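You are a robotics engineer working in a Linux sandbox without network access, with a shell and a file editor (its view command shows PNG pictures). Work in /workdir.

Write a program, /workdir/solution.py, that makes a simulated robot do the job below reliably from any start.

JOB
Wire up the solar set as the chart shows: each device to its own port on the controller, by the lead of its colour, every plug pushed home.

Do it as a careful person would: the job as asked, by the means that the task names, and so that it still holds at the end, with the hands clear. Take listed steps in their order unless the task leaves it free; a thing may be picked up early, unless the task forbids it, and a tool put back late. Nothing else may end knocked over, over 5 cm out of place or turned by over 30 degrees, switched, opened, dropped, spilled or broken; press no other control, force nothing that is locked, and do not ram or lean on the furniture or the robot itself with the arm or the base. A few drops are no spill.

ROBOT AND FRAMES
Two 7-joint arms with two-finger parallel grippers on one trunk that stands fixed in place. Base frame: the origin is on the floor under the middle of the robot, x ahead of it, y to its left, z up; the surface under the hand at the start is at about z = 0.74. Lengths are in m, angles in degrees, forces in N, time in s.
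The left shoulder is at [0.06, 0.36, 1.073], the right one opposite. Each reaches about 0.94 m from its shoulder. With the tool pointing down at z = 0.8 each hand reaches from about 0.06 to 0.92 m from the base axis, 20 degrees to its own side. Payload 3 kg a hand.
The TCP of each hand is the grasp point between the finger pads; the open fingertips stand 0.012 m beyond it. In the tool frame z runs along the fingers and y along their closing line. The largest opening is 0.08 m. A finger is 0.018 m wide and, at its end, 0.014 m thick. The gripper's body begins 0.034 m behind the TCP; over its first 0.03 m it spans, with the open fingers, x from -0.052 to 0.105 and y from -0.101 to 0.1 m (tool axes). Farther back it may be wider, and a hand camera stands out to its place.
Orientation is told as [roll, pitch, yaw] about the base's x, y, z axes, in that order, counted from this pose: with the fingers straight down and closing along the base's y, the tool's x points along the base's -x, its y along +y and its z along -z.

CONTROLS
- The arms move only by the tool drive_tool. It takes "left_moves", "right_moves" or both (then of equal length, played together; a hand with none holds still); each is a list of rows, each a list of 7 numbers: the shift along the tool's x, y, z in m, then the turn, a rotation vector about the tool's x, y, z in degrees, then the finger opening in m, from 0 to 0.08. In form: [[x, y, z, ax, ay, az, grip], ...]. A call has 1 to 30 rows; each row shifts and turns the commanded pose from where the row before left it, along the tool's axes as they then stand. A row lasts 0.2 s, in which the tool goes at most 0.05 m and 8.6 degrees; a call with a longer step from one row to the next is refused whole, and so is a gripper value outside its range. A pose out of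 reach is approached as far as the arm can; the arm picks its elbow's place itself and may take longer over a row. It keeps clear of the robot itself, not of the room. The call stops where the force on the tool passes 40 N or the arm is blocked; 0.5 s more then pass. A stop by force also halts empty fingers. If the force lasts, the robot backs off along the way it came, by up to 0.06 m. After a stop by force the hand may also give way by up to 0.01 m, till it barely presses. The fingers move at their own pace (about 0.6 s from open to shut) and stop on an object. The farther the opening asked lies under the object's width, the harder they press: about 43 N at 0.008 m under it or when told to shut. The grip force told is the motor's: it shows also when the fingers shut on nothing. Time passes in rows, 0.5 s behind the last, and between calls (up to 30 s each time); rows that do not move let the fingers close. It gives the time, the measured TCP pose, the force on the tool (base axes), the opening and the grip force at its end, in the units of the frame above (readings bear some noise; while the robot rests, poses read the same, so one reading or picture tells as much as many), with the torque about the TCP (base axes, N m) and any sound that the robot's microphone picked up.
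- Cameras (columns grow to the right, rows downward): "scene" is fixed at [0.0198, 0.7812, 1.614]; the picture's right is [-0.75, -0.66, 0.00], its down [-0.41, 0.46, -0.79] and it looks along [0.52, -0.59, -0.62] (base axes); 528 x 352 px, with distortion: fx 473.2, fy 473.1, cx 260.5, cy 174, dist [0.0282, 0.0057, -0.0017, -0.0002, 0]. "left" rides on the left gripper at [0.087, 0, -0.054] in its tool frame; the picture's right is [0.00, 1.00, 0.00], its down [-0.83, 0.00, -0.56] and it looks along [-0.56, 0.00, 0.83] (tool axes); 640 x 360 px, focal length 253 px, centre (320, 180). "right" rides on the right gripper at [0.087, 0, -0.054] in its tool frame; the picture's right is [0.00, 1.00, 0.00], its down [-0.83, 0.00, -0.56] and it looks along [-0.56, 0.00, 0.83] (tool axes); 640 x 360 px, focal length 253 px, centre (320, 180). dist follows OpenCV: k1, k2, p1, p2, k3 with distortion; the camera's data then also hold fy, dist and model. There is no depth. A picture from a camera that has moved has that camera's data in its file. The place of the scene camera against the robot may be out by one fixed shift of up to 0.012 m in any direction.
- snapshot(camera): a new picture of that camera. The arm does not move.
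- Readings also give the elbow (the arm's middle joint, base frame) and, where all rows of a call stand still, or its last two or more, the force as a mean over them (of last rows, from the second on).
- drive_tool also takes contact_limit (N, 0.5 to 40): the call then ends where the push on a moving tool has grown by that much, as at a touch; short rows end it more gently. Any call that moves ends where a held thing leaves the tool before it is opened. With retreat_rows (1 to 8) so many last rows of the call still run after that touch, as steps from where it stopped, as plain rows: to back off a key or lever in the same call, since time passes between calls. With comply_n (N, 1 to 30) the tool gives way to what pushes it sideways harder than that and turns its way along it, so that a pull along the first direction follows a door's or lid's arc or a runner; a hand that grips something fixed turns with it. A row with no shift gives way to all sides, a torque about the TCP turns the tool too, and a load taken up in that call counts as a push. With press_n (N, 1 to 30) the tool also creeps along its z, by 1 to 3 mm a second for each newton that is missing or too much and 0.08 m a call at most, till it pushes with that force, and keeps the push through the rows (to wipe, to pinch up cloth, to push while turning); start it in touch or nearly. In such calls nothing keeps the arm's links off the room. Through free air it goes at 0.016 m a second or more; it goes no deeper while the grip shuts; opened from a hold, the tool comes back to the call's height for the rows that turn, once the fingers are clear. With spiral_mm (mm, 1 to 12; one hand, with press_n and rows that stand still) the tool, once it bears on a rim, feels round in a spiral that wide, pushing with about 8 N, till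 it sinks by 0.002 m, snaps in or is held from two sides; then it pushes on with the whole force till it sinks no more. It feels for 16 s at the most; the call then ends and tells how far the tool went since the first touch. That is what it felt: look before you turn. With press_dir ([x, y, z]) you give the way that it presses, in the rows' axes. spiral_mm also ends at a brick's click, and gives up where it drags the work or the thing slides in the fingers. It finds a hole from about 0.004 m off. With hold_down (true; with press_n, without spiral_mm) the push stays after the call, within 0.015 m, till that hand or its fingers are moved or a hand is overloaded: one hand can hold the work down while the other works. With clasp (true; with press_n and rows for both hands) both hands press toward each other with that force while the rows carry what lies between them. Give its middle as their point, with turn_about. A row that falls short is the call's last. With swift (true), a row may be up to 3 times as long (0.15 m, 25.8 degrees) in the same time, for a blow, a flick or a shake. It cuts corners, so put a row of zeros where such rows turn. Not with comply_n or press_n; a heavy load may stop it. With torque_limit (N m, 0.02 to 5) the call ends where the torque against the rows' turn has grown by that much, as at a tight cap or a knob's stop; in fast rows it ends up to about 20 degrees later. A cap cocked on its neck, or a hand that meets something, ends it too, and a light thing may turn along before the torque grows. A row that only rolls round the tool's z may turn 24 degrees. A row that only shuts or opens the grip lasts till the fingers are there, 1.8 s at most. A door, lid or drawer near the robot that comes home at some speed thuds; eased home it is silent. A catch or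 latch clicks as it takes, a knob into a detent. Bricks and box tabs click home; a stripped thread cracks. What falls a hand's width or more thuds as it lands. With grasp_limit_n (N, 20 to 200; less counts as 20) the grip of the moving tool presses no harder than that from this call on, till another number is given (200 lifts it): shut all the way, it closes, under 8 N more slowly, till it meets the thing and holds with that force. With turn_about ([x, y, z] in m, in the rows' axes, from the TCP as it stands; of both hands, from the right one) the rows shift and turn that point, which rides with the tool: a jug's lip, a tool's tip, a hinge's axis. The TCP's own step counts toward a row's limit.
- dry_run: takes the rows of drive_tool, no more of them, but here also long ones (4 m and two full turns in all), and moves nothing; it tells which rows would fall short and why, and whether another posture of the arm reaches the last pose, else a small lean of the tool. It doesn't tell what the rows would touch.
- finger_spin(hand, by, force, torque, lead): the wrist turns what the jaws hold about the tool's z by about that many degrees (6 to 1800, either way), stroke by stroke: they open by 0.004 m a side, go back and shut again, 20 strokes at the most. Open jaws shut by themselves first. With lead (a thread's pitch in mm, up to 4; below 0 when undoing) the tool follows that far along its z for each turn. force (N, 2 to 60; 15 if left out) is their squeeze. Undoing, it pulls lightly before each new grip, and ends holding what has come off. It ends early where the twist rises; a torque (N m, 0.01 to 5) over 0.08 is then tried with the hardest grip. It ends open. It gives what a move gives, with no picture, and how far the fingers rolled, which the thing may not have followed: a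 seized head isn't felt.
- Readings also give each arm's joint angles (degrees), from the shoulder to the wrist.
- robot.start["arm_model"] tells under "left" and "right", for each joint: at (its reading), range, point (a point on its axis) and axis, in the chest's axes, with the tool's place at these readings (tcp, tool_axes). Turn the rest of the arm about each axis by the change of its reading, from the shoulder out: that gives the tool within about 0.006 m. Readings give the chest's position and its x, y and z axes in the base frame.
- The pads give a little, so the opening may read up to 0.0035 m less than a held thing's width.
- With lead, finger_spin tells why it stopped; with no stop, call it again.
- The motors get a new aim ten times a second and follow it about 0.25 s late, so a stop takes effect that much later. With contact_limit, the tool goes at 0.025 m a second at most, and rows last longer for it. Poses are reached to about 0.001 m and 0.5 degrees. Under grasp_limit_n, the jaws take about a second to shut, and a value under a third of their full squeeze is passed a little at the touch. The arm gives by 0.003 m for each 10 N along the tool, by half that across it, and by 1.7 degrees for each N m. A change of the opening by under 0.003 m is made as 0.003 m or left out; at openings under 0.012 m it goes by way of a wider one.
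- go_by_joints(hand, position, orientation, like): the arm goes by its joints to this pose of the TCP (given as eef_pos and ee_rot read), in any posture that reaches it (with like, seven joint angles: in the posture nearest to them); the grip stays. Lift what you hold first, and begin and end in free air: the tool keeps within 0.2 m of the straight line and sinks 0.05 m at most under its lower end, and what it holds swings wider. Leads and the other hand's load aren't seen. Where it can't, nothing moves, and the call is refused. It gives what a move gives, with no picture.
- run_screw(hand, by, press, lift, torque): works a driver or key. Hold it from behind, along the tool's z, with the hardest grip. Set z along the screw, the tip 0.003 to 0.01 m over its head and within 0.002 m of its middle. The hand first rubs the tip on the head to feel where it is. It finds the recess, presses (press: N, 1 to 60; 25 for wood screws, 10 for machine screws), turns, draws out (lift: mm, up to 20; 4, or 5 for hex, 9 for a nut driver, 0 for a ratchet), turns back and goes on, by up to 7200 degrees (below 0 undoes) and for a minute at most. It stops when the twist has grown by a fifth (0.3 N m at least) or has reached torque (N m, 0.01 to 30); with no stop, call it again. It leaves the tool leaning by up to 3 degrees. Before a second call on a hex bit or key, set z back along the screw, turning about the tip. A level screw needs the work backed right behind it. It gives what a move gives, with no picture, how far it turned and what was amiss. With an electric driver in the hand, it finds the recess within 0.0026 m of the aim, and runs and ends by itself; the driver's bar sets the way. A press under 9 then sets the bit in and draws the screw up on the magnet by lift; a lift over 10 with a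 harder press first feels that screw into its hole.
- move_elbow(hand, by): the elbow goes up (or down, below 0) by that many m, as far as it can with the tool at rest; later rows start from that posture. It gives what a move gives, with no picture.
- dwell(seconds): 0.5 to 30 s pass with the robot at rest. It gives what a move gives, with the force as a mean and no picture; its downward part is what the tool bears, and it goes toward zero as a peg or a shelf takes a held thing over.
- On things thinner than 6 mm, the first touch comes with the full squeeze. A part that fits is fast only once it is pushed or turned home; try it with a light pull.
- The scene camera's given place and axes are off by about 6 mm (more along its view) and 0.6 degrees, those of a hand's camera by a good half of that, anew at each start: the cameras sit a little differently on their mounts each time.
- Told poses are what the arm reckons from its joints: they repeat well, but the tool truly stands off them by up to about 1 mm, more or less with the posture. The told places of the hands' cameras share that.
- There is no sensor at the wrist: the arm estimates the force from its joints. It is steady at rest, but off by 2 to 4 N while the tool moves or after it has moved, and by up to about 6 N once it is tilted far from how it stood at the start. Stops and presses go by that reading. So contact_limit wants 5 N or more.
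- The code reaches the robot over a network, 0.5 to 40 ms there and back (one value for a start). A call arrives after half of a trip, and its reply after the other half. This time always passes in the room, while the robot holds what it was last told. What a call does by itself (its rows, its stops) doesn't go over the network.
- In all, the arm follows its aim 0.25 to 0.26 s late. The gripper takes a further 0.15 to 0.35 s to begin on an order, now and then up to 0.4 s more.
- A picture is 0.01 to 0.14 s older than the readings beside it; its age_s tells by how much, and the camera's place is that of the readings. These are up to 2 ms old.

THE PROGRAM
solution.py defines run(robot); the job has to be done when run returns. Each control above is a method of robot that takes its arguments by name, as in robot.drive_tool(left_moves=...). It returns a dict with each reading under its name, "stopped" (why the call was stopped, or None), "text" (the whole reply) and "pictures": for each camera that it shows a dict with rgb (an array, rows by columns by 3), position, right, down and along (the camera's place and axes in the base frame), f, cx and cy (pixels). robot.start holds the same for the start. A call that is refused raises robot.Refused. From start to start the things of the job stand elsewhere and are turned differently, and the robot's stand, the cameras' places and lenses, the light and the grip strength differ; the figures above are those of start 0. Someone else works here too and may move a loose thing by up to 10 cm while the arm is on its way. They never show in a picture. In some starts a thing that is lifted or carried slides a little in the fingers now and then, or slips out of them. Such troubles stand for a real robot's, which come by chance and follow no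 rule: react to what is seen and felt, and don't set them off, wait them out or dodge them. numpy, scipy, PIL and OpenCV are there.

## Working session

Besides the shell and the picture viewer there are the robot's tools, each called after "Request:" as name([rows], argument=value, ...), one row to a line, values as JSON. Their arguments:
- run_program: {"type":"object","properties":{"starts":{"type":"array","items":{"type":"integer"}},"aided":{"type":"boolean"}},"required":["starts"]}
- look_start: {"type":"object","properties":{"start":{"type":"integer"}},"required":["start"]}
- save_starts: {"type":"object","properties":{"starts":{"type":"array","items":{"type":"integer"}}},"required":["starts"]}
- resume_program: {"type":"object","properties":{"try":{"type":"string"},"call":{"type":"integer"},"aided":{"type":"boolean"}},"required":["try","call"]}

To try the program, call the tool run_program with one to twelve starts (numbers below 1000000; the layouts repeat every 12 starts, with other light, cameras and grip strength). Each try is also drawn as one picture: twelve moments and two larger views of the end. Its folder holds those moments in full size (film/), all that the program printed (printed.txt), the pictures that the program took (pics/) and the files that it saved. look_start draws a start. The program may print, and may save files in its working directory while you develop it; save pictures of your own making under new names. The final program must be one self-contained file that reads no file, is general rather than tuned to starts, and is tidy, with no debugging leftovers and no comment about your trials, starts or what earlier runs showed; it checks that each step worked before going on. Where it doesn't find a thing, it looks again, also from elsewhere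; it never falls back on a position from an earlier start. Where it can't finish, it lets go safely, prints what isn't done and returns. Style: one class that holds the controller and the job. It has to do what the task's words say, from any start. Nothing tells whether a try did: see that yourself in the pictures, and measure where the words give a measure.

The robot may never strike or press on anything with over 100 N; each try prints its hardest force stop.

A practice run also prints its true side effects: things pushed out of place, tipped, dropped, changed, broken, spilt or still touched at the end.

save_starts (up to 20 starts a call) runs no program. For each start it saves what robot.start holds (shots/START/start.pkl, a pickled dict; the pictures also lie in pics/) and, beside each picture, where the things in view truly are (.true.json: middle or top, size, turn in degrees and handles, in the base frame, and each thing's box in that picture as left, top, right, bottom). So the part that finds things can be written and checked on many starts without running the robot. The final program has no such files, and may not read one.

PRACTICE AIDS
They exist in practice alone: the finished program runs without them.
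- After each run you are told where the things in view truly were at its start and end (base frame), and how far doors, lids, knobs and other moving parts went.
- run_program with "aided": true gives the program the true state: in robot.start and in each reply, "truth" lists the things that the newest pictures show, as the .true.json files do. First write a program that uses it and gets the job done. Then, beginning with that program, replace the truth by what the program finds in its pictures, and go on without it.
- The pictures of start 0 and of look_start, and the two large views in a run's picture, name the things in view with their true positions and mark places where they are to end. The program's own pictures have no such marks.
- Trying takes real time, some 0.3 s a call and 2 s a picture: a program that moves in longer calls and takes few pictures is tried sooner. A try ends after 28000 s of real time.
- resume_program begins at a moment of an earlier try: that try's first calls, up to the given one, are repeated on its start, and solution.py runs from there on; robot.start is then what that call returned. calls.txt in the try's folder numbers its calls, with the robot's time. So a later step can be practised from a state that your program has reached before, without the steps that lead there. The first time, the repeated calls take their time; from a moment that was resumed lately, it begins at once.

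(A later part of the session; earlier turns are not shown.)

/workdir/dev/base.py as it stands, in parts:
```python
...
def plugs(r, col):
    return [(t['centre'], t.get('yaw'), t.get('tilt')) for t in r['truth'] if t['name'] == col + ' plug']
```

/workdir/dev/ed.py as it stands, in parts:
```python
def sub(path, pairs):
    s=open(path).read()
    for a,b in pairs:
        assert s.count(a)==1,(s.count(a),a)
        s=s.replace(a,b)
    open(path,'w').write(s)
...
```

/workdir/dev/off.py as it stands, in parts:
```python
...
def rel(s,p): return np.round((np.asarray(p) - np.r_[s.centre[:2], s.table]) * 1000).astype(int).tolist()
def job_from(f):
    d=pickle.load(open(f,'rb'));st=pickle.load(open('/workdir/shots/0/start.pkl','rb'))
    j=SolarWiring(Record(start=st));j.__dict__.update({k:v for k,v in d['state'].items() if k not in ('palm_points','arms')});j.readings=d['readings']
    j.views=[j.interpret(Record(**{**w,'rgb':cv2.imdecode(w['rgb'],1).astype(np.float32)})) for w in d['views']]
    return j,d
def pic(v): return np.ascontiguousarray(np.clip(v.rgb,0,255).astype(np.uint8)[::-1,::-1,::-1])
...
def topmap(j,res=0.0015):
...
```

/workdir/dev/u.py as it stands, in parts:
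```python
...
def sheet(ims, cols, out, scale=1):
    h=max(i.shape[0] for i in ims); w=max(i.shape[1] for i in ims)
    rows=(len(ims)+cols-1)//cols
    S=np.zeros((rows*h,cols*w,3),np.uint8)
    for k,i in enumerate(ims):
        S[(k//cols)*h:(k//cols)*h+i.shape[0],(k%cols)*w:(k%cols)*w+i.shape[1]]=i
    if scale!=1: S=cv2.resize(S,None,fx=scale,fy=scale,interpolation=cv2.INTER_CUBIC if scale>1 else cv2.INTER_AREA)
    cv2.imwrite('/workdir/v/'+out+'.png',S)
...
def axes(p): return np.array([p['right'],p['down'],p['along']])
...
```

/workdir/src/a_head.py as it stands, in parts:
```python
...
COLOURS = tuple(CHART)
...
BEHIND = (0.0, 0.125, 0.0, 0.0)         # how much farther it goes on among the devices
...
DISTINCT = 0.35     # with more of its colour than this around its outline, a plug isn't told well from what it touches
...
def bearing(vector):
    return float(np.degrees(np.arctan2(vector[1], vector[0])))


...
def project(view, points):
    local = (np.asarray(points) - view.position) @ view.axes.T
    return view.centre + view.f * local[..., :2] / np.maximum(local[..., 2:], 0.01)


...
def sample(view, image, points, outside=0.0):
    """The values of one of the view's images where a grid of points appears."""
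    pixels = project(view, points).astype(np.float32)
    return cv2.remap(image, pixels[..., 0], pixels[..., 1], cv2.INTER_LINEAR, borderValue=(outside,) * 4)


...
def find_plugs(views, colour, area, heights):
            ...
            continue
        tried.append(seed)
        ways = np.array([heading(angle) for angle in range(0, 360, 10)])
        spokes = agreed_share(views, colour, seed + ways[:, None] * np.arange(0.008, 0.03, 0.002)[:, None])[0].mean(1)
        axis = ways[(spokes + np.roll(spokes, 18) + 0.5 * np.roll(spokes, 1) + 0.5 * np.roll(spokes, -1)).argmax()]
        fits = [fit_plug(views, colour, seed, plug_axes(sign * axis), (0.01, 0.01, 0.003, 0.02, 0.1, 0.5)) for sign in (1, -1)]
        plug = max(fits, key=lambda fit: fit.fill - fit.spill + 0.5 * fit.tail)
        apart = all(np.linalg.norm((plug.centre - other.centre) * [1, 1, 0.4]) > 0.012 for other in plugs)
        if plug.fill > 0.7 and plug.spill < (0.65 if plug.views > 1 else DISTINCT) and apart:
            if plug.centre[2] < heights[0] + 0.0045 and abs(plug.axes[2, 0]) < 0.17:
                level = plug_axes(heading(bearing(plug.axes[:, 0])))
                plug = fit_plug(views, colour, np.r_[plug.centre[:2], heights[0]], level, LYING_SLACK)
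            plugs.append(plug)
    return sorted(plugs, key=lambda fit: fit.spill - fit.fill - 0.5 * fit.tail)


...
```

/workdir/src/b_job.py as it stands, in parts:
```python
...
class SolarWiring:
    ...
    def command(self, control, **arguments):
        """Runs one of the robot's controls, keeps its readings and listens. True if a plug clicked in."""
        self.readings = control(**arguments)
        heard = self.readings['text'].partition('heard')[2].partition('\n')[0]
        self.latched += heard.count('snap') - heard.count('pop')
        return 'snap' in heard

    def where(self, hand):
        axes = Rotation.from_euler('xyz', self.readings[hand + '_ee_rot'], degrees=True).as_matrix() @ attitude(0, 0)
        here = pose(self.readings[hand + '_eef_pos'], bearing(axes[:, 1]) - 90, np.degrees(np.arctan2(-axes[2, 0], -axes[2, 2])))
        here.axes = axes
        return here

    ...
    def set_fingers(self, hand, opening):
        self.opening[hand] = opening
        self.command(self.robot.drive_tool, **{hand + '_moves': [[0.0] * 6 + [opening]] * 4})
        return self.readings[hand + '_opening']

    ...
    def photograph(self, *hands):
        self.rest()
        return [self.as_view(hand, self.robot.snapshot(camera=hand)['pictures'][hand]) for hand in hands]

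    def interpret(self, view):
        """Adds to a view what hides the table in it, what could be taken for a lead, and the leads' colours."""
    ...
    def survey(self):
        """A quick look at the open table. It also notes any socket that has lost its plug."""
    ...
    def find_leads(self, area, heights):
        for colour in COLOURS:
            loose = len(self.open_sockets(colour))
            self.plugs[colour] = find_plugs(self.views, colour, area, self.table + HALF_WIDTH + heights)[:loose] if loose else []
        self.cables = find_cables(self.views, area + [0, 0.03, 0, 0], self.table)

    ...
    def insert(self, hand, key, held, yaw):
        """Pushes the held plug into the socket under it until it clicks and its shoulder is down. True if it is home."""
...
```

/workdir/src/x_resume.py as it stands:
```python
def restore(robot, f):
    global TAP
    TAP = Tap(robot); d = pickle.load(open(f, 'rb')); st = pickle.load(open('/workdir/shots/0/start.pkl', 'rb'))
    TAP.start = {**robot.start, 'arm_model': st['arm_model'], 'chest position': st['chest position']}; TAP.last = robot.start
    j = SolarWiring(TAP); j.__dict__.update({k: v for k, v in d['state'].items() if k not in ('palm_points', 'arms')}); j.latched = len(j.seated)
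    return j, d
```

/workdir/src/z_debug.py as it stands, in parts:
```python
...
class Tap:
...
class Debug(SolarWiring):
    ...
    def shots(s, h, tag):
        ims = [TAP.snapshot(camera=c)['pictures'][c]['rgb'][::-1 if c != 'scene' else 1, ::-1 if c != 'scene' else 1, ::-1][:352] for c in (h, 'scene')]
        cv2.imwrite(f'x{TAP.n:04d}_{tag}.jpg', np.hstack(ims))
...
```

```bash
cd /workdir && cat src/z_debug.py; cat lg.sh; cat dev/ed.py dev/off.py; ls runs | tail -20
```

```text
# ======================================================================= practice only
import pickle, time, traceback
np.set_printoptions(precision=4, suppress=True, linewidth=200)
class Tap:
    def __init__(s, robot):
        s.r = robot; s.start = robot.start; s.Refused = robot.Refused; s.n = 0; s.t = 0.0; s.truth = robot.start.get('truth'); s.pics = 0
    def __getattr__(s, name):
        def call(**kw):
            try: r = getattr(s.r, name)(**kw)
            except s.r.Refused as e:
                log('    REFUSED', name, {k: np.round(v, 3).tolist() if not isinstance(v, str) else v for k, v in kw.items() if 'moves' not in k}, str(e)[:260].replace('\n', ' ')); raise
            t0 = s.t; s.n += 1; s.t = r.get('t', s.t)
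            if name == 'snapshot': s.truth = r.get('truth'); s.pics += 1
            if kw.get('press_n', 0) > 6:
                h = [k for k in kw if 'moves' in k][0][:-6]; T = r['text']
                log('    SPIRAL' if 'spiral_mm' in kw else f'    PRESS {kw["press_n"]} rock {kw[h + "_moves"][0][4] * 4}', f'{s.t - t0:.1f}s', 'depth', mm(TOP[0] - r[h + '_eef_pos'][2]), 'went', [l.split(':')[1] for l in T.split('\n') if 'first touch:' in l], T.partition('heard')[2].partition('\n')[0], 'F', r[h + '_wrist_force'], 'rot', mm((np.array(r[h + '_ee_rot']) - s.last[h + '_ee_rot']) / 1000), str(r.get('stopped')).partition('):')[2][:50])
            elif (r.get('stopped') and kw.get('contact_limit') != 5) or 'heard' in r['text']:
                log('   ', name, {k: v for k, v in kw.items() if k in ('contact_limit', 'press_n', 'hand')}, 'STOP', str(r.get('stopped'))[:110], [l[:90] for l in r['text'].split('\n') if 'heard' in l or 'first touch' in l])
            if name != 'snapshot': s.last = r
            return r
        return call
def log(*a):
    with open('log.txt', 'a') as f: f.write(f'[{TAP.n} {TAP.t:.0f}s] ' + ' '.join(str(x) for x in a) + '\n')
def mm(v): return np.round(np.asarray(v) * 1000, 1).tolist()
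_fit = fit_plug
def fit_plug(*a):
    global LASTFIT
    LASTFIT = _fit(*a); return LASTFIT
LAST = []
class Debug(SolarWiring):
    def rel(s, p): return np.round((np.asarray(p) - np.r_[s.centre[:2], s.table]) * 1000).astype(int).tolist()
    def true(s, colour, near):
        c = [np.array(t['centre']) for t in TAP.truth or [] if t['name'] == colour + ' plug']
        return min(c, key=lambda x: np.linalg.norm(x - near)) if c else None
    def keep(s, tag, views, **extra):
        d = dict(state={k: v for k, v in s.__dict__.items() if k not in ('robot', 'views', 'readings', 'arms', 'habits')}, truth=TAP.truth, readings={k: v for k, v in s.readings.items() if k not in ('pictures', 'arm_model', 'truth')},
                 views=[{**{k: v for k, v in w.__dict__.items() if k not in ('shares', 'cover', 'lookalike', 'foreign')}, 'rgb': cv2.imencode('.png', w.rgb.astype(np.uint8))[1]} for w in views], **extra)
        pickle.dump(d, open(f'k{TAP.n:04d}_{tag}.pkl', 'wb'))
    def shots(s, h, tag):
        ims = [TAP.snapshot(camera=c)['pictures'][c]['rgb'][::-1 if c != 'scene' else 1, ::-1 if c != 'scene' else 1, ::-1][:352] for c in (h, 'scene')]
        cv2.imwrite(f'x{TAP.n:04d}_{tag}.jpg', np.hstack(ims))
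    def photograph(s, *h):
        LAST[:] = super().photograph(*h); return list(LAST)
    def move(s, routes, step=0.045, **kw):
        ok = super().move(routes, step, **kw)
        if not ok and kw.get('contact_limit') != 5:
            for h, g in routes.items():
                w = s.where(h); log('   move failed', h, 'off', mm(w.position - g[-1].position), round(w.yaw - g[-1].yaw), round(w.tilt - g[-1].tilt), 'goal', s.rel(g[-1].position) if s.centre is not None else '', round(g[-1].yaw), 'F', s.readings[h + '_wrist_force'], 'q', np.round(s.readings[h + '_joint angles']).astype(int).tolist())
        return ok
    def swing_to(s, h, route):
        ok = super().swing_to(h, route)
        if not ok: log('   swing failed', h, route[0].position, round(route[0].yaw), round(route[0].tilt))
        return ok
    def measure_set(s):
        ok = super().measure_set(); log('set', ok, s.centre, {k[0]: s.rel(v) for k, v in s.sockets.items() if k[1] == 'device'}); return ok
    def survey(s, *a, **k):
        before = set(s.seated); super().survey(*a, **k); s.keep('survey', s.views)
        if before - set(s.seated): log('UNSEATED', before - set(s.seated))
        log('SURVEY', ' '.join(f'{c[0]}{s.rel(p.centre)}@{bearing(p.axes[:, 0]):.0f}' for c in COLOURS for p in s.plugs[c]), 'missing', [c for c in COLOURS if len(s.plugs[c]) < len(s.open_sockets(c))])
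    def inspect(s, *a):
        super().inspect(*a); s.keep('tour', s.views); STEPS.append('T')
        log('TOUR', ' '.join(f'{c[0]}{s.rel(p.centre)}@{bearing(p.axes[:, 0]):.0f}' + (f'/{p.axes[2, 0]:.1f}' if abs(p.axes[2, 0]) > 0.2 else '') for c in COLOURS for p in s.plugs[c]), 'missing', [c for c in COLOURS if len(s.plugs[c]) < len(s.open_sockets(c))])
    def advance(s, colour):
        if len([x for x in STEPS if x != 'T']) >= 32: raise RuntimeError('too many steps')
        r = super().advance(colour); log('=>', colour, r); STEPS.append(colour[0] + {True: '+', False: '-', None: '?'}[r] + KIND.pop() if KIND else colour[0] + '?'); return r
    def connect(s, p):
        KIND[:] = ['']; log('CONNECT', p.key, p.hand, s.rel(p.plug.centre), 'style', p.way.style, round(p.way.opening, 3), f'gcost {p.way.cost:.1f} cost {p.cost:.1f} yaw {p.way.pose.yaw:.0f}->{p.goal.yaw:.0f}'); return super().connect(p)
    def transfer(s, p):
        KIND[:] = ['t' if p.way.style else 'c']; log('TRANSFER', p.colour, p.hand, s.rel(p.plug.centre) if p.plug else None, 'style', p.way.style or f'cable {p.way.length:.3f} at {s.rel(p.way.pose.position)}', 'to', s.rel(p.laid.centre), f'@{bearing(p.laid.axes[:, 0]):.0f} gcost {p.way.cost:.1f} cost {p.cost:.1f}'); return super().transfer(p)
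    def drag(s, p):
        KIND[:] = ['d']; log('DRAG', p.colour, p.hand, s.rel(p.plug.centre), 'from', s.rel(p.way.pose.position), round(p.goal.yaw), 'to', s.rel(p.goal.position), f'cost {p.cost:.1f}'); return super().drag(p)
    def reseat(s, key):
        log('RESEAT', key, s.latched, len(s.seated)); TOP[:] = TOP or [0, None]; STEPS.append('reseat'); super().reseat(key); log('   after', s.latched, len(s.seated))
    def set_fingers(s, h, o):
        w = super().set_fingers(h, o)
        if o == 0: log('   shut', w, s.readings[h + '_finger_force'])
        return w
    def take_plug(s, p):
        r = super().take_plug(p)
        if not r: log('   take failed', f'fill {LASTFIT.fill:.2f} spill {LASTFIT.spill:.2f}', mm(LASTFIT.centre - p.plug.centre)); s.keep('takefail', LAST, plug=p.plug)
        return r
    def points_forward(s, h, colour, held):
        r = super().points_forward(h, colour, held); w = s.where(h); t = s.true(colour, w.position); A = plug_axes(held.axis, (0, 1, 0)); f = LASTFIT
        log('   held', r, mm(held.centre @ A), 'true', None if t is None else mm((t - w.position) @ w.axes @ A), f'fill {f.fill:.2f} spill {f.spill:.2f} open {s.readings[h + "_opening"]}')
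        s.keep('held', LAST, colour=colour, held=held, hand=h); return r
    def feel(s, h, goals, limit=SolarWiring.SNAG, step=0.02):
        r = super().feel(h, goals, limit, step)
        if limit == 5: TOUCH.append(s.where(h).position[2])
        elif not r and limit >= 10: s.shots(h, 'snag')
        return r
    def clear_socket(s, h, over, sweep):
        TOUCH[:] = []; t0 = TAP.t; top = super().clear_socket(h, over, sweep); log('   touches', mm(np.array(TOUCH) - over.position[2]), f'{TAP.t - t0:.0f}s'); TOP[:] = [top, over]; return top
    def insert(s, h, key, held, yaw):
        t0 = TAP.t; r = super().insert(h, key, held, yaw); w = s.where(h)
        log('   insert', r, 'depth', mm(TOP[0] - w.position[2]), 'off', mm((w.position - upright_over(s.sockets[key], held, yaw).position) @ attitude(yaw, 0) * [-1, 1, -1]), f'{TAP.t - t0:.0f}s', 'F', s.readings[h + '_wrist_force'])
        if not r: s.keep('insertfail', s.photograph(h), key=key, held=held, hand=h)
        return r
STEPS, KIND, TOUCH, TOP = [], [], [], []
_run, SolarWiring = run, Debug
def run(robot):
    global TAP
    TAP = Tap(robot); t = time.time()
    try: _run(TAP)
    except Exception: log(traceback.format_exc()); print(traceback.format_exc()[-600:])
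    print(' '.join(STEPS), f'{TAP.t:.0f}s real {time.time() - t:.0f}s')
#!/bin/bash
# usage: lg.sh run fromcall tocall [width]
awk -v a=${2:-0} -v b=${3:-99999} '{n=substr($1,2)+0; if(n>=a && n<=b) print}' /workdir/runs/$1/log.txt | grep -v -E "shut 0.013[0-5]|force on the tool changed|=> |PRESS 8" | sed -E -e 's/, /,/g; s/ missing \[\]//; s/ spill 0.0[0-9]//; s/ open 0.013[0-9]//; s/drive_tool //; s/    */ /; s/contact_limit/cl/; s/ it sank and bears again.*//; s/went \[[^]]*\]+.?\]? //; s/ true None//; s/ rot \[[^]]*\]//; s/; the commanded.*//; s/^\[([0-9]+) [0-9]+s\]/\1/; s/ q \[.*//' | cut -c1-${4:-170}
def sub(path, pairs):
    s=open(path).read()
    for a,b in pairs:
        assert s.count(a)==1,(s.count(a),a)
        s=s.replace(a,b)
    open(path,'w').write(s)
def method(path, name, new, indent='    '):
    "replace a whole def"
    import re
    s=open(path).read()
    m=re.search(rf'^{indent}def {name}\(.*?(?=^{indent}def |^{indent}# ----|^def |^class |^# ----|\Z)',s,re.S|re.M)
    assert m,name
    tail=m.group(0)[len(m.group(0).rstrip('\n')):]
    open(path,'w').write(s[:m.start()]+new.strip('\n')+tail+s[m.end():])
import sys,pickle,glob,time; sys.path.insert(0,'/workdir')
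import importlib.util
src=open('/workdir/src/a_head.py').read()+open('/workdir/src/b_job.py').read()
exec(compile(src,'job','exec'),globals())
from u import sheet
np.set_printoptions(precision=4, suppress=True, linewidth=200)
def mm(v): return np.round(np.asarray(v) * 1000, 1).tolist()
def rel(s,p): return np.round((np.asarray(p) - np.r_[s.centre[:2], s.table]) * 1000).astype(int).tolist()
def job_from(f):
    d=pickle.load(open(f,'rb'));st=pickle.load(open('/workdir/shots/0/start.pkl','rb'))
    j=SolarWiring(Record(start=st));j.__dict__.update({k:v for k,v in d['state'].items() if k not in ('palm_points','arms')});j.readings=d['readings']
    j.views=[j.interpret(Record(**{**w,'rgb':cv2.imdecode(w['rgb'],1).astype(np.float32)})) for w in d['views']]
    return j,d
def pic(v): return np.ascontiguousarray(np.clip(v.rgb,0,255).astype(np.uint8)[::-1,::-1,::-1])
BGR=dict(red=(0,0,255),yellow=(0,255,255),blue=(255,80,0),white=(255,255,255),green=(0,255,0))
def topmap(j,res=0.0015):
    x0,y0=j.centre[0]+0.27,j.centre[1]+0.5;im=np.full((int(0.49/res),int(1/res),3),60,np.uint8)
    P=lambda p:(int((y0-p[1])/res),int((x0-p[0])/res))
    for b,_ in j.solids: cv2.rectangle(im,P(b[[0,2]]),P(b[[1,3]]),(120,120,120),1)
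    for k,s in j.sockets.items(): cv2.circle(im,P(s),7,BGR[k[0]],-1 if k in j.seated else 1)
    for c,pts in j.cables.items():
        for p in pts[np.argsort(pts[:,2])]: cv2.circle(im,P(p),1,tuple(int(x*(0.5 if p[2]<j.table+0.008 else 1)) for x in BGR[c]),-1)
    for c,ps in j.plugs.items():
        for p in ps: cv2.arrowedLine(im,P(p.centre-0.02*p.axes[:,0]),P(p.centre+0.03*p.axes[:,0]),(255,0,255),1,tipLength=0.3)
    return im,P
def files(run,tag=''): return sorted(glob.glob(f'/workdir/runs/{run}/k*{tag}*.pkl'))
012_start6
013_start5
014_start6
015_start4
016_start3
017_start6
018_start24
018_start25
018_start26
018_start27
018_start28
018_start29
018_start30
018_start31
018_start32
018_start33
018_start34
018_start35
019_start32
020_start26
```

```bash
cd /workdir && grep -n -E "DRAG|-150, 448|-15[0-9], 44" runs/018_start34/log.txt | cut -c1-260; cat dev/v1.py; cat dev/p5.py; ls runs/018_start34 | grep survey
```

```text
78:[406 1057s] SURVEY r[-150, 448, 7]@135 y[-106, -203, 7]@73 y[-65, -216, 7]@76 missing ['red']
79:[406 1057s] DRAG red left [-150, 448, 7] from [-147, 443, 26] 90 to [-112, 383, 26] cost 4.3
from off import *
ims=[]
for f in sys.argv[1:]:
    r,k=f.split(':');j,d=job_from(glob.glob(f'/workdir/runs/{r}/k{int(k):04d}*')[0])
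    im,P=topmap(j,0.0016)
    for c in COLOURS:
        if j.open_sockets(c) and len(j.open_sockets(c))==1:
            for s in cable_sections(j.cables[c],j.anchor(c,j.centre)): cv2.circle(im,P(s.point),4,(255,0,255),1)
    ims+=[im]
    v=min(j.views,key=lambda w:abs(w.position[1]-j.centre[1]-0.03));ims.append(pic(v))
    v=max(j.views,key=lambda w:w.position[1]);ims.append(pic(v))
sheet(ims,3,'a')
from off import *
from multiprocessing import Pool
def desc(j,p,kind):
    if not p: return kind+' none'
    s=f'{kind} {p.hand} {p.plug and rel(j,p.plug.centre)} cost {p.cost:.1f} '
    if kind=='connect': return s+f'{p.way.style} y{p.way.pose.yaw:.0f}>{p.goal.yaw:.0f}'
    if kind=='transfer': return s+f'{p.way.style or (rel(j,p.way.pose.position),round(p.way.length,3))} -> {rel(j,p.laid.centre)}@{bearing(p.laid.axes[:,0]):.0f} {p.laid.hand} g{p.way.cost:.1f}'
    return s+f'{rel(j,p.way.pose.position)} y{p.goal.yaw:.0f} -> {rel(j,p.goal.position)}'
def one(a):
    r,k,c=a.split(':');j,d=job_from(sorted(glob.glob(f'/workdir/runs/{r}/k{int(k):04d}*survey*'))[0]);V=j.views;j.overview=lambda *a:V;j.survey()
    c=[x for x in COLOURS if x[0]==c][0];out=[a]
    for kind,f in (('connect',j.plan_connection),('transfer',j.plan_transfer),('drag',j.plan_drag)):
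        t=time.time();p=f(c);out.append(f'   {desc(j,p,kind)} ({time.time()-t:.1f}s)')
    return '\n'.join(out)
if __name__=='__main__':
    with Pool(2) as p: print('\n'.join(p.map(one,sys.argv[1:],1)))
k0064_survey.pkl
k0102_survey.pkl
k0128_survey.pkl
k0163_survey.pkl
k0200_survey.pkl
k0226_survey.pkl
k0264_survey.pkl
k0287_survey.pkl
k0322_survey.pkl
k0348_survey.pkl
k0383_survey.pkl
k0406_survey.pkl
k0428_survey.pkl
k0463_survey.pkl
k0489_survey.pkl
k0524_survey.pkl
k0559_survey.pkl
k0585_survey.pkl
k0620_survey.pkl
```

```bash
cd /workdir/dev && export OMP_NUM_THREADS=1 OPENBLAS_NUM_THREADS=1 && cat > v2.py <<'E'
from off import *
ims=[]
for f in sys.argv[1:]:
    r,k=f.split(':');j,d=job_from(glob.glob(f'/workdir/runs/{r}/k{int(k):04d}*')[0])
    V=j.views
    if len(V)==4: j.overview=lambda *a:V;j.survey()
    else: j.find_leads(j.bench + BEHIND, np.arange(0.0, 0.09, 0.009))
    for c in COLOURS:
        for p in j.plugs[c]: print(c,rel(j,p.centre),round(bearing(p.axes[:,0])),f'fill {p.fill:.2f} spill {p.spill:.2f} tail {p.tail:.2f} views {p.views}')
    im,P=topmap(j,0.0016)
    ims+=[im]+[pic(v) for v in j.views[:5]]
sheet(ims,3,'a')
E
python3 v2.py 018_start34:406; sed -n 70,84p ../runs/018_start34/log.txt | cut -c1-220
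```

```text
red [-150, 448, 7] 135 fill 0.71 spill 0.02 tail 0.98 views 1
yellow [-106, -203, 7] 73 fill 0.96 spill 0.00 tail 0.98 views 3
yellow [-65, -216, 7] 76 fill 0.96 spill 0.00 tail 0.98 views 3
[368 956s]    touches [1.1, 1.0] 15s
[370 960s]     SPIRAL 3.3s depth 9.6 went [' [-0.0014, -0.0024, -0.0092]'] : snap F [-2.7, 1.9, 6.8] rot [-0.2, -1.4, 0.3]  it sank and bears again, or is held from two side
[370 960s]    insert True depth 9.6 off [-1.8, -2.1, -8.6] 20s F [-2.7, 1.9, 6.8]
[373 971s] => blue True
[383 984s] SURVEY r[-15, 171, 7]@-101 y[-65, -215, 7]@75 y[-105, -203, 7]@73 missing ['red']
[383 984s] TRANSFER red left [-15, 171, 7] style cable 0.162 to [-55, 220, 7] @-101 gcost 7.9 cost 11.2
[390 1014s]    shut 0.003 32.6
[396 1045s] => red True
[406 1057s] SURVEY r[-150, 448, 7]@135 y[-106, -203, 7]@73 y[-65, -216, 7]@76 missing ['red']
[406 1057s] DRAG red left [-150, 448, 7] from [-147, 443, 26] 90 to [-112, 383, 26] cost 4.3
[411 1078s]    shut 0.0016 0.5
[418 1099s] => red False
[428 1110s] SURVEY r[-28, 237, 7]@-103 y[-106, -203, 7]@73 y[-65, -215, 7]@75 missing ['red']
[428 1110s] CONNECT ('red', 'port') left [-28, 237, 7] style (-45, 0, 0.01, 0.003) 0.03 gcost 3.2 cost 4.8 yaw 77->0
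[437 1135s]    shut 0.0132 32.0
```

View /workdir/v/a.png

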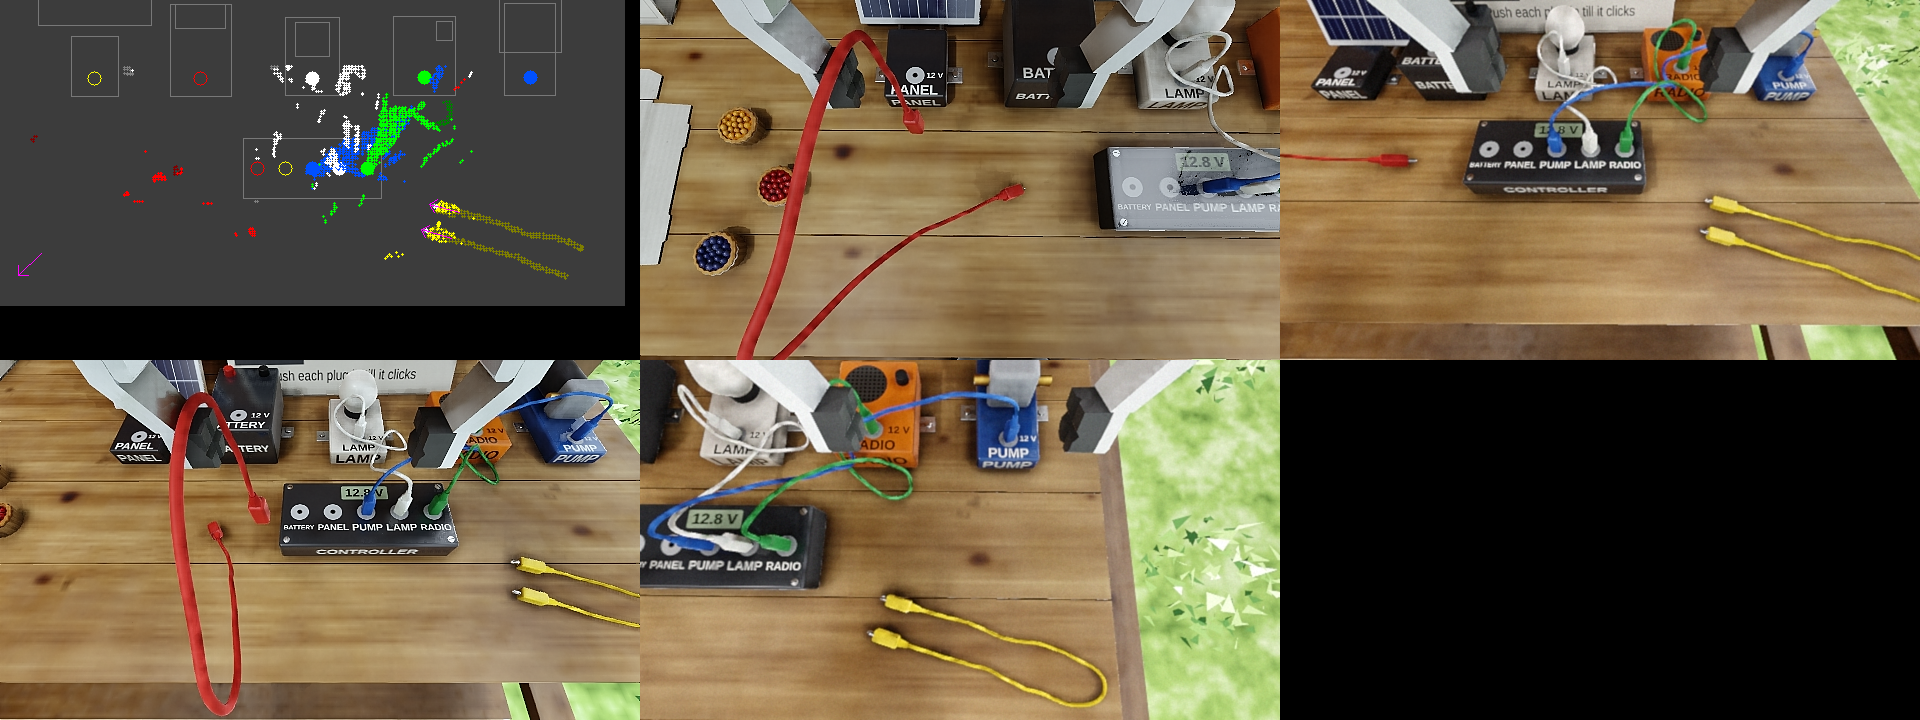

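```bash
cd /workdir/dev && export OMP_NUM_THREADS=1 OPENBLAS_NUM_THREADS=1 && cat > h1.py <<'E'
from off import *
from multiprocessing import Pool
def one(f):
    try: j,d=job_from(f)
    except Exception as e: return None
    out=[]
    for v in j.views:
        m=cv2.erode((v.cover==9).astype(np.uint8),np.ones((17,17)))>0
        out.append([int(((v.shares[c]>0.5)&m).sum()) for c in COLOURS]+[int(m.sum())])
    return f,np.array(out)
if __name__=='__main__':
    fs=sorted(glob.glob('/workdir/runs/01[0-9]_*/k*survey.pkl')+glob.glob('/workdir/runs/009_*/k*survey.pkl'))
    print(len(fs))
    with Pool(2) as p: R=[r for r in p.map(one,fs,8) if r]
    pickle.dump(R,open('/tmp/h1.pkl','wb'))
    A=np.array([r[1].max(0) for r in R]);print(np.percentile(A,[10,50,90,99,100],axis=0))
E
time python3 h1.py; cat > h2.py <<'E'
from off import *
j,d=job_from('/workdir/runs/018_start34/k0406_survey.pkl')
ims=[]
for v in j.views[:4:2]:
    im=np.clip(v.rgb,0,255).astype(np.uint8).copy()
    cs,_=cv2.findContours((v.cover==9).astype(np.uint8),cv2.RETR_LIST,cv2.CHAIN_APPROX_NONE);cv2.drawContours(im,cs,-1,(0,255,0),1)
    ims.append(cv2.resize(np.ascontiguousarray(im[::-1,::-1,::-1][:180,80:560]),None,fx=2,fy=2))
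sheet(ims,2,'a')
E
python3 h2.py
```

```text
654
[[    1.       0.      21.    8207.2      0.   15852.8 ]
 [   55.       3.     294.    9723.     100.   16858.  ]
 [  347.      59.7    513.7  11785.6    442.4  19456.2 ]
 [  464.94   241.88   711.35 12353.41   636.41 19721.94]
 [ 1234.    1301.    1661.   12527.    2142.   20002.  ]]
real	1m28.328s
user	2m42.445s
sys	0m8.750s
```

View /workdir/v/a.png

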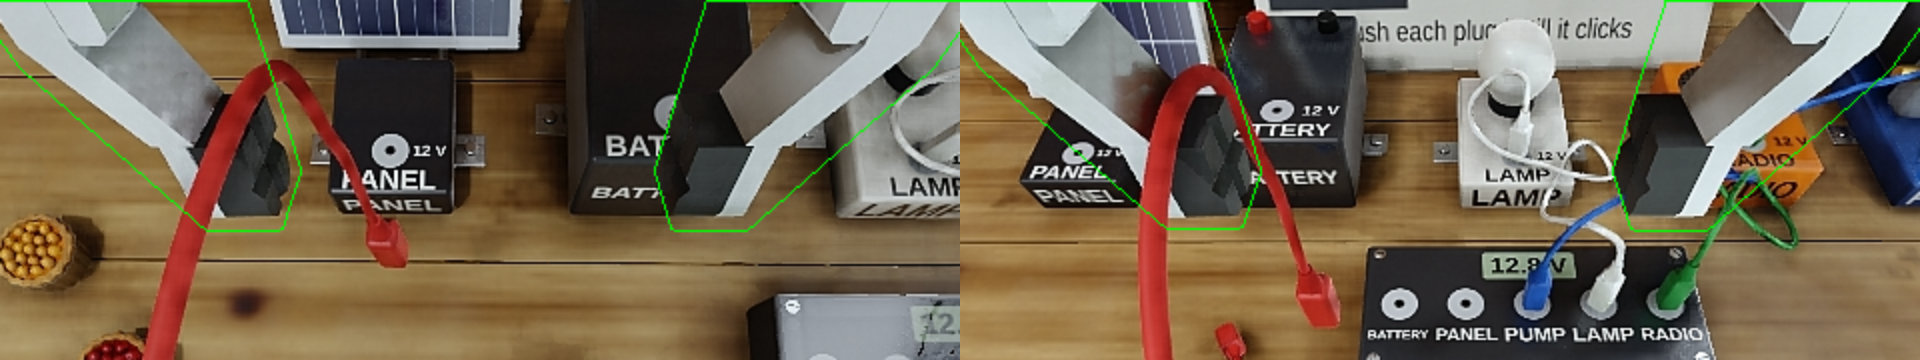

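```bash
cd /workdir/dev && export OMP_NUM_THREADS=1 OPENBLAS_NUM_THREADS=1 && cat > h1.py <<'E'
from off import *
from multiprocessing import Pool
def pads(v):
    face=np.array([[(0.009,side*(v.opening/2+y),z) for y in np.linspace(0.002,0.006,5) for side in (1,-1)] for z in np.linspace(-0.007,0.007,15)])
    return v.tool.position+face@v.tool.axes.T
def one(f):
    try: j,d=job_from(f)
    except Exception as e: return None
    return f,np.array([[(sample(v,v.shares[c],pads(v))>0.5).sum() for c in COLOURS] for v in j.views])
if __name__=='__main__':
    fs=sorted(glob.glob('/workdir/runs/01[0-9]_*/k*survey.pkl')+glob.glob('/workdir/runs/009_*/k*survey.pkl'))
    with Pool(2) as p: R=[r for r in p.map(one,fs,8) if r]
    A=np.array([r[1].max(0) for r in R]);print(np.percentile(A,[10,50,90,99,100],axis=0))
    ims=[]
    for f,a in sorted(R,key=lambda r:-r[1].max())[:18]:
        print(f[14:],a.max(1),COLOURS[a.max(0).argmax()])
        j,d=job_from(f);v=j.views[a.max(1).argmax()];im=np.clip(v.rgb,0,255).astype(np.uint8).copy()
        for p in project(v,pads(v).reshape(-1,3))[::7]: im[int(p[1]),int(p[0])]=(255,0,255)
        ims.append(np.ascontiguousarray(im[::-1,::-1,::-1][:200,80:560]))
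    sheet(ims[:12],4,'a')
E
time python3 h1.py
```

```text
[[ 0.  0.  0.  0.  0.]
 [ 0.  0.  0.  1.  0.]
 [ 0.  0.  0.  3.  0.]
 [ 0.  0.  0. 16.  0.]
 [30. 12.  1. 16. 57.]]
009_start5/k0239_survey.pkl [ 0 57  0  0] green
018_start34/k0406_survey.pkl [30  3  9  6] red
018_start34/k0428_survey.pkl [29  7  0 16] red
018_start34/k0128_survey.pkl [ 0 13  0 16] white
018_start34/k0200_survey.pkl [ 0  8  0 16] white
018_start34/k0226_survey.pkl [ 0 16  0 14] white
018_start34/k0287_survey.pkl [ 1  2  1 16] white
018_start34/k0322_survey.pkl [ 0  4  0 16] white
018_start34/k0348_survey.pkl [ 0  2  0 16] white
018_start34/k0489_survey.pkl [ 0  3  0 16] white
018_start34/k0524_survey.pkl [ 0  8  0 16] white
018_start34/k0585_survey.pkl [ 0 16  0 16] white
018_start34/k0102_survey.pkl [ 0 15  0 14] white
018_start34/k0559_survey.pkl [ 0 14  0 15] white
018_start34/k0383_survey.pkl [ 0 14  0  5] white
018_start34/k0620_survey.pkl [ 0 13  0  1] white
009_start5/k0886_survey.pkl [ 0 12  0  0] yellow
018_start34/k0064_survey.pkl [ 1  3  0 11] white
real	1m27.320s
user	2m40.092s
sys	0m7.073s
```

View /workdir/v/a.png

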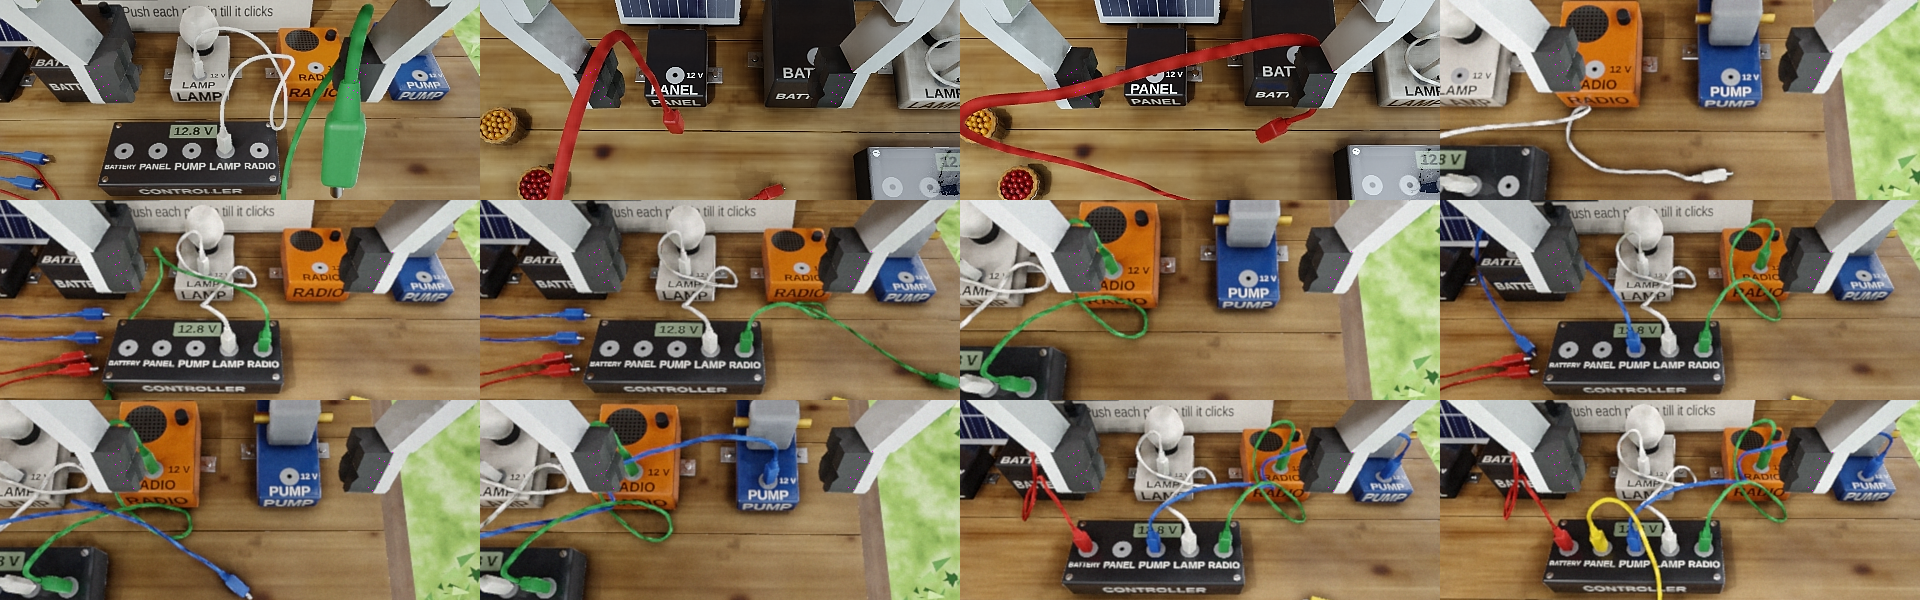

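```bash
cd /workdir && cat src/x_resume.py; sed -n 384,400p runs/018_start34/calls.txt | cut -c1-200; python3 - <<'E'
import sys; sys.path.insert(0,'/workdir/dev')
from ed import *
sub('/workdir/src/a_head.py',[
("""        if plug.fill > 0.7 and plug.spill < (0.65 if plug.views > 1 else DISTINCT) and apart:
""","""        if apart and (plug.fill > 0.7 and plug.spill < 0.65 if plug.views > 1 else plug.fill > 0.8 and plug.spill < DISTINCT):
""")])
E
cat > /tmp/exp.py <<'E'

def pads(v):
    face=np.array([[(x,side*(v.opening/2+y),z) for y in np.linspace(0.001,0.004,4) for side in (1,-1)] for x,z in [(0.009,z) for z in np.linspace(-0.01,0.008,13)]+[(x,-0.011) for x in np.linspace(-0.006,0.008,8)]])
    return v.tool.position+face@v.tool.axes.T
def run(robot):
    global TAP
    TAP=Tap(robot); TAP.last=robot.start
    j=restore(TAP,'/workdir/runs/018_start34/k0383_survey.pkl')
    h='left'; j.opening[h]=0.027
    def look(tag):
        v=j.interpret(*j.photograph(h)); print(tag,j.rel(j.where(h).position),[int((sample(v,v.shares[c],pads(v))>0.5).sum()) for c in COLOURS],j.readings['stopped'],np.round(j.readings[h+'_joint angles'])); j.shots(h,tag)
    look('a'); j.set_fingers(h,0.08); look('b')
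    for sign in (1,-1):
        for k in range(4):
            j.command(j.robot.drive_tool,left_moves=[[0,0,0,sign*(8 if k==0 else 3),0,0,0.08]]*5); look(f'r{sign}_{k}')
        j.command(j.robot.drive_tool,left_moves=[[0,0,0,-sign*8.5,0,0,0.08]]*10); look(f'r{sign}_back')
E
cat src/a_head.py src/b_job.py src/z_debug.py src/x_resume.py /tmp/exp.py > solution.py; python3 -m py_compile solution.py
```

```text
def restore(robot, f):
    global TAP
    TAP = Tap(robot); d = pickle.load(open(f, 'rb')); st = pickle.load(open('/workdir/shots/0/start.pkl', 'rb'))
    TAP.start = {**robot.start, 'arm_model': st['arm_model'], 'chest position': st['chest position']}; TAP.last = robot.start
    j = SolarWiring(TAP); j.__dict__.update({k: v for k, v in d['state'].items() if k not in ('palm_points', 'arms')}); j.latched = len(j.seated)
    return j, d
384 998.1 s go_by_joints
385 1001.7 s go_by_joints
386 1002.9 s drive_tool
387 1007.7 s drive_tool
388 1009.4 s drive_tool
389 1012.5 s drive_tool
390 1014.1 s drive_tool
391 1023.2 s drive_tool
392 1031.5 s drive_tool
393 1033.2 s drive_tool
394 1035.1 s drive_tool
395 1037.5 s drive_tool
396 1045.1 s drive_tool
397 1048.0 s go_by_joints
398 1050.8 s go_by_joints
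399 1053.0 s drive_tool
400 1054.1 s dwell
```

```bash
cd /workdir && python3 - <<'E'
s=open('/tmp/exp.py').read()
s=s.replace("""    global TAP
    TAP=Tap(robot); TAP.last=robot.start
    j=restore(TAP,""","""    j,d=restore(robot,""")
open('/tmp/exp.py','w').write(s)
E
cat src/a_head.py src/b_job.py src/z_debug.py src/x_resume.py /tmp/exp.py > solution.py; python3 -m py_compile solution.py
```

```text
(no output)
```

Request:
resume_program(try="018_start34", call=396)

```text
start 34: the program ran to its end; ended at 1081 s after 59 calls; force stops 0; side effects: none; picture: runs/021_start34/film.png
truly, at the start (base frame, m): red lead middle [0.607, 0.189, 0.744]; red plug middle [0.636, 0.051, 0.748], turned -69.0 degrees; red plug middle [0.676, 0.048, 0.747], turned 112.0 degrees; yellow lead middle [0.546, -0.481, 0.743]; yellow plug middle [0.569, -0.333, 0.747], turned 73.0 degrees; yellow plug middle [0.611, -0.346, 0.747], turned 41.0 degrees; blue lead middle [0.731, 0.188, 0.743]; blue plug middle [0.712, 0.039, 0.747], turned 78.0 degrees; blue plug middle [0.755, 0.04, 0.747], turned 66.0 degrees; white lead middle [0.638, -0.349, 0.743]; white plug middle [0.551, -0.224, 0.747], turned 120.0 degrees; white plug middle [0.594, -0.217, 0.747], turned 83.0 degrees; green lead middle [0.624, 0.155, 0.744]; green plug middle [0.541, 0.021, 0.747], turned -5.0 degrees; green plug middle [0.59, 0.018, 0.747], turned -9.0 degrees; lingonberry tartlet middle [0.675, 0.38, 0.752], turned -43.0 degrees
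truly, at the end (base frame, m): red lead middle [0.651, 0.303, 0.751]; red plug middle [0.65, 0.171, 0.747], turned -156.0 degrees; red plug middle [0.677, 0.148, 0.747], turned 172.0 degrees; yellow lead middle [0.546, -0.481, 0.743]; yellow plug middle [0.569, -0.333, 0.747], turned 71.0 degrees; yellow plug middle [0.609, -0.346, 0.747], turned 65.0 degrees; blue lead middle [0.766, -0.298, 0.829]; blue plug middle [0.82, -0.48, 0.782], turned -70.0 degrees; blue plug middle [0.675, -0.13, 0.792], turned 86.0 degrees; white lead middle [0.786, -0.151, 0.791]; white plug middle [0.675, -0.174, 0.793], turned 49.0 degrees; white plug middle [0.82, -0.131, 0.785], turned 60.0 degrees; green lead middle [0.767, -0.288, 0.798]; green plug middle [0.675, -0.218, 0.792], turned 178.0 degrees; green plug middle [0.82, -0.31, 0.798], turned 40.0 degrees; lingonberry tartlet middle [0.676, 0.387, 0.752], turned -49.0 degrees
a [-23, 379, 234] [50, 0, 6, 2, 2] None [-48.  33.  66. 111. -36.  60. -68.]
b [-23, 379, 235] [39, 0, 0, 19, 5] None [-49.  33.  66. 112. -36.  59. -68.]
r1_0 [-23, 380, 235] [20, 0, 0, 34, 0] None [-18.  55.  50.  64. -29. 116. -73.]
r1_1 [-23, 380, 235] [31, 0, 0, 10, 0] None [  0.  72.  41.  26. -32. 141. -82.]
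r1_2 [-28, 379, 235] [34, 0, 0, 14, 0] None [  2.  70.  34.  26. -27. 141. -83.]
r1_3 [-28, 379, 235] [31, 0, 0, 14, 0] None [  2.  70.  34.  26. -27. 141. -83.]
r1_back [-28, 379, 235] [35, 0, 0, 11, 0] None [-37.  13.  44. 134. -38.   7. -62.]
r-1_0 [-28, 378, 235] [0, 0, 0, 32, 6] None [ -78.   80.   83.  137. -164.   45.   -2.]
r-1_1 [-28, 379, 234] [0, 0, 0, 32, 6] None [ -79.   80.   83.  137. -164.   45.   -2.]
r-1_2 [-28, 379, 236] [0, 0, 2, 28, 6] None [ -79.   83.   83.  137. -164.   46.   -5.]
r-1_3 [-28, 379, 236] [0, 0, 2, 28, 6] None [ -79.   83.   83.  137. -164.   46.   -5.]
r-1_back [-28, 379, 236] [0, 0, 0, 25, 0] None [-49.  64.  86.  97. -57.  94. -57.]
```

```bash
cd /workdir/dev && ls ../runs/021_start34/ && python3 - <<'E'
import cv2,glob
from u import sheet
fs=sorted(glob.glob('/workdir/runs/021_start34/x*.jpg'))
sheet([cv2.resize(cv2.imread(f),None,fx=0.8,fy=0.8) for f in [fs[i] for i in (0,1,2,3,6,7)]],2,'a')
E
```

```text
calls.txt
film
film.png
log.txt
pics
printed.txt
solution.py
x0004_a.jpg
x0009_b.jpg
x0014_r1_0.jpg
x0019_r1_1.jpg
x0024_r1_2.jpg
x0029_r1_3.jpg
x0034_r1_back.jpg
x0039_r-1_0.jpg
x0044_r-1_1.jpg
x0049_r-1_2.jpg
x0054_r-1_3.jpg
x0059_r-1_back.jpg
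```

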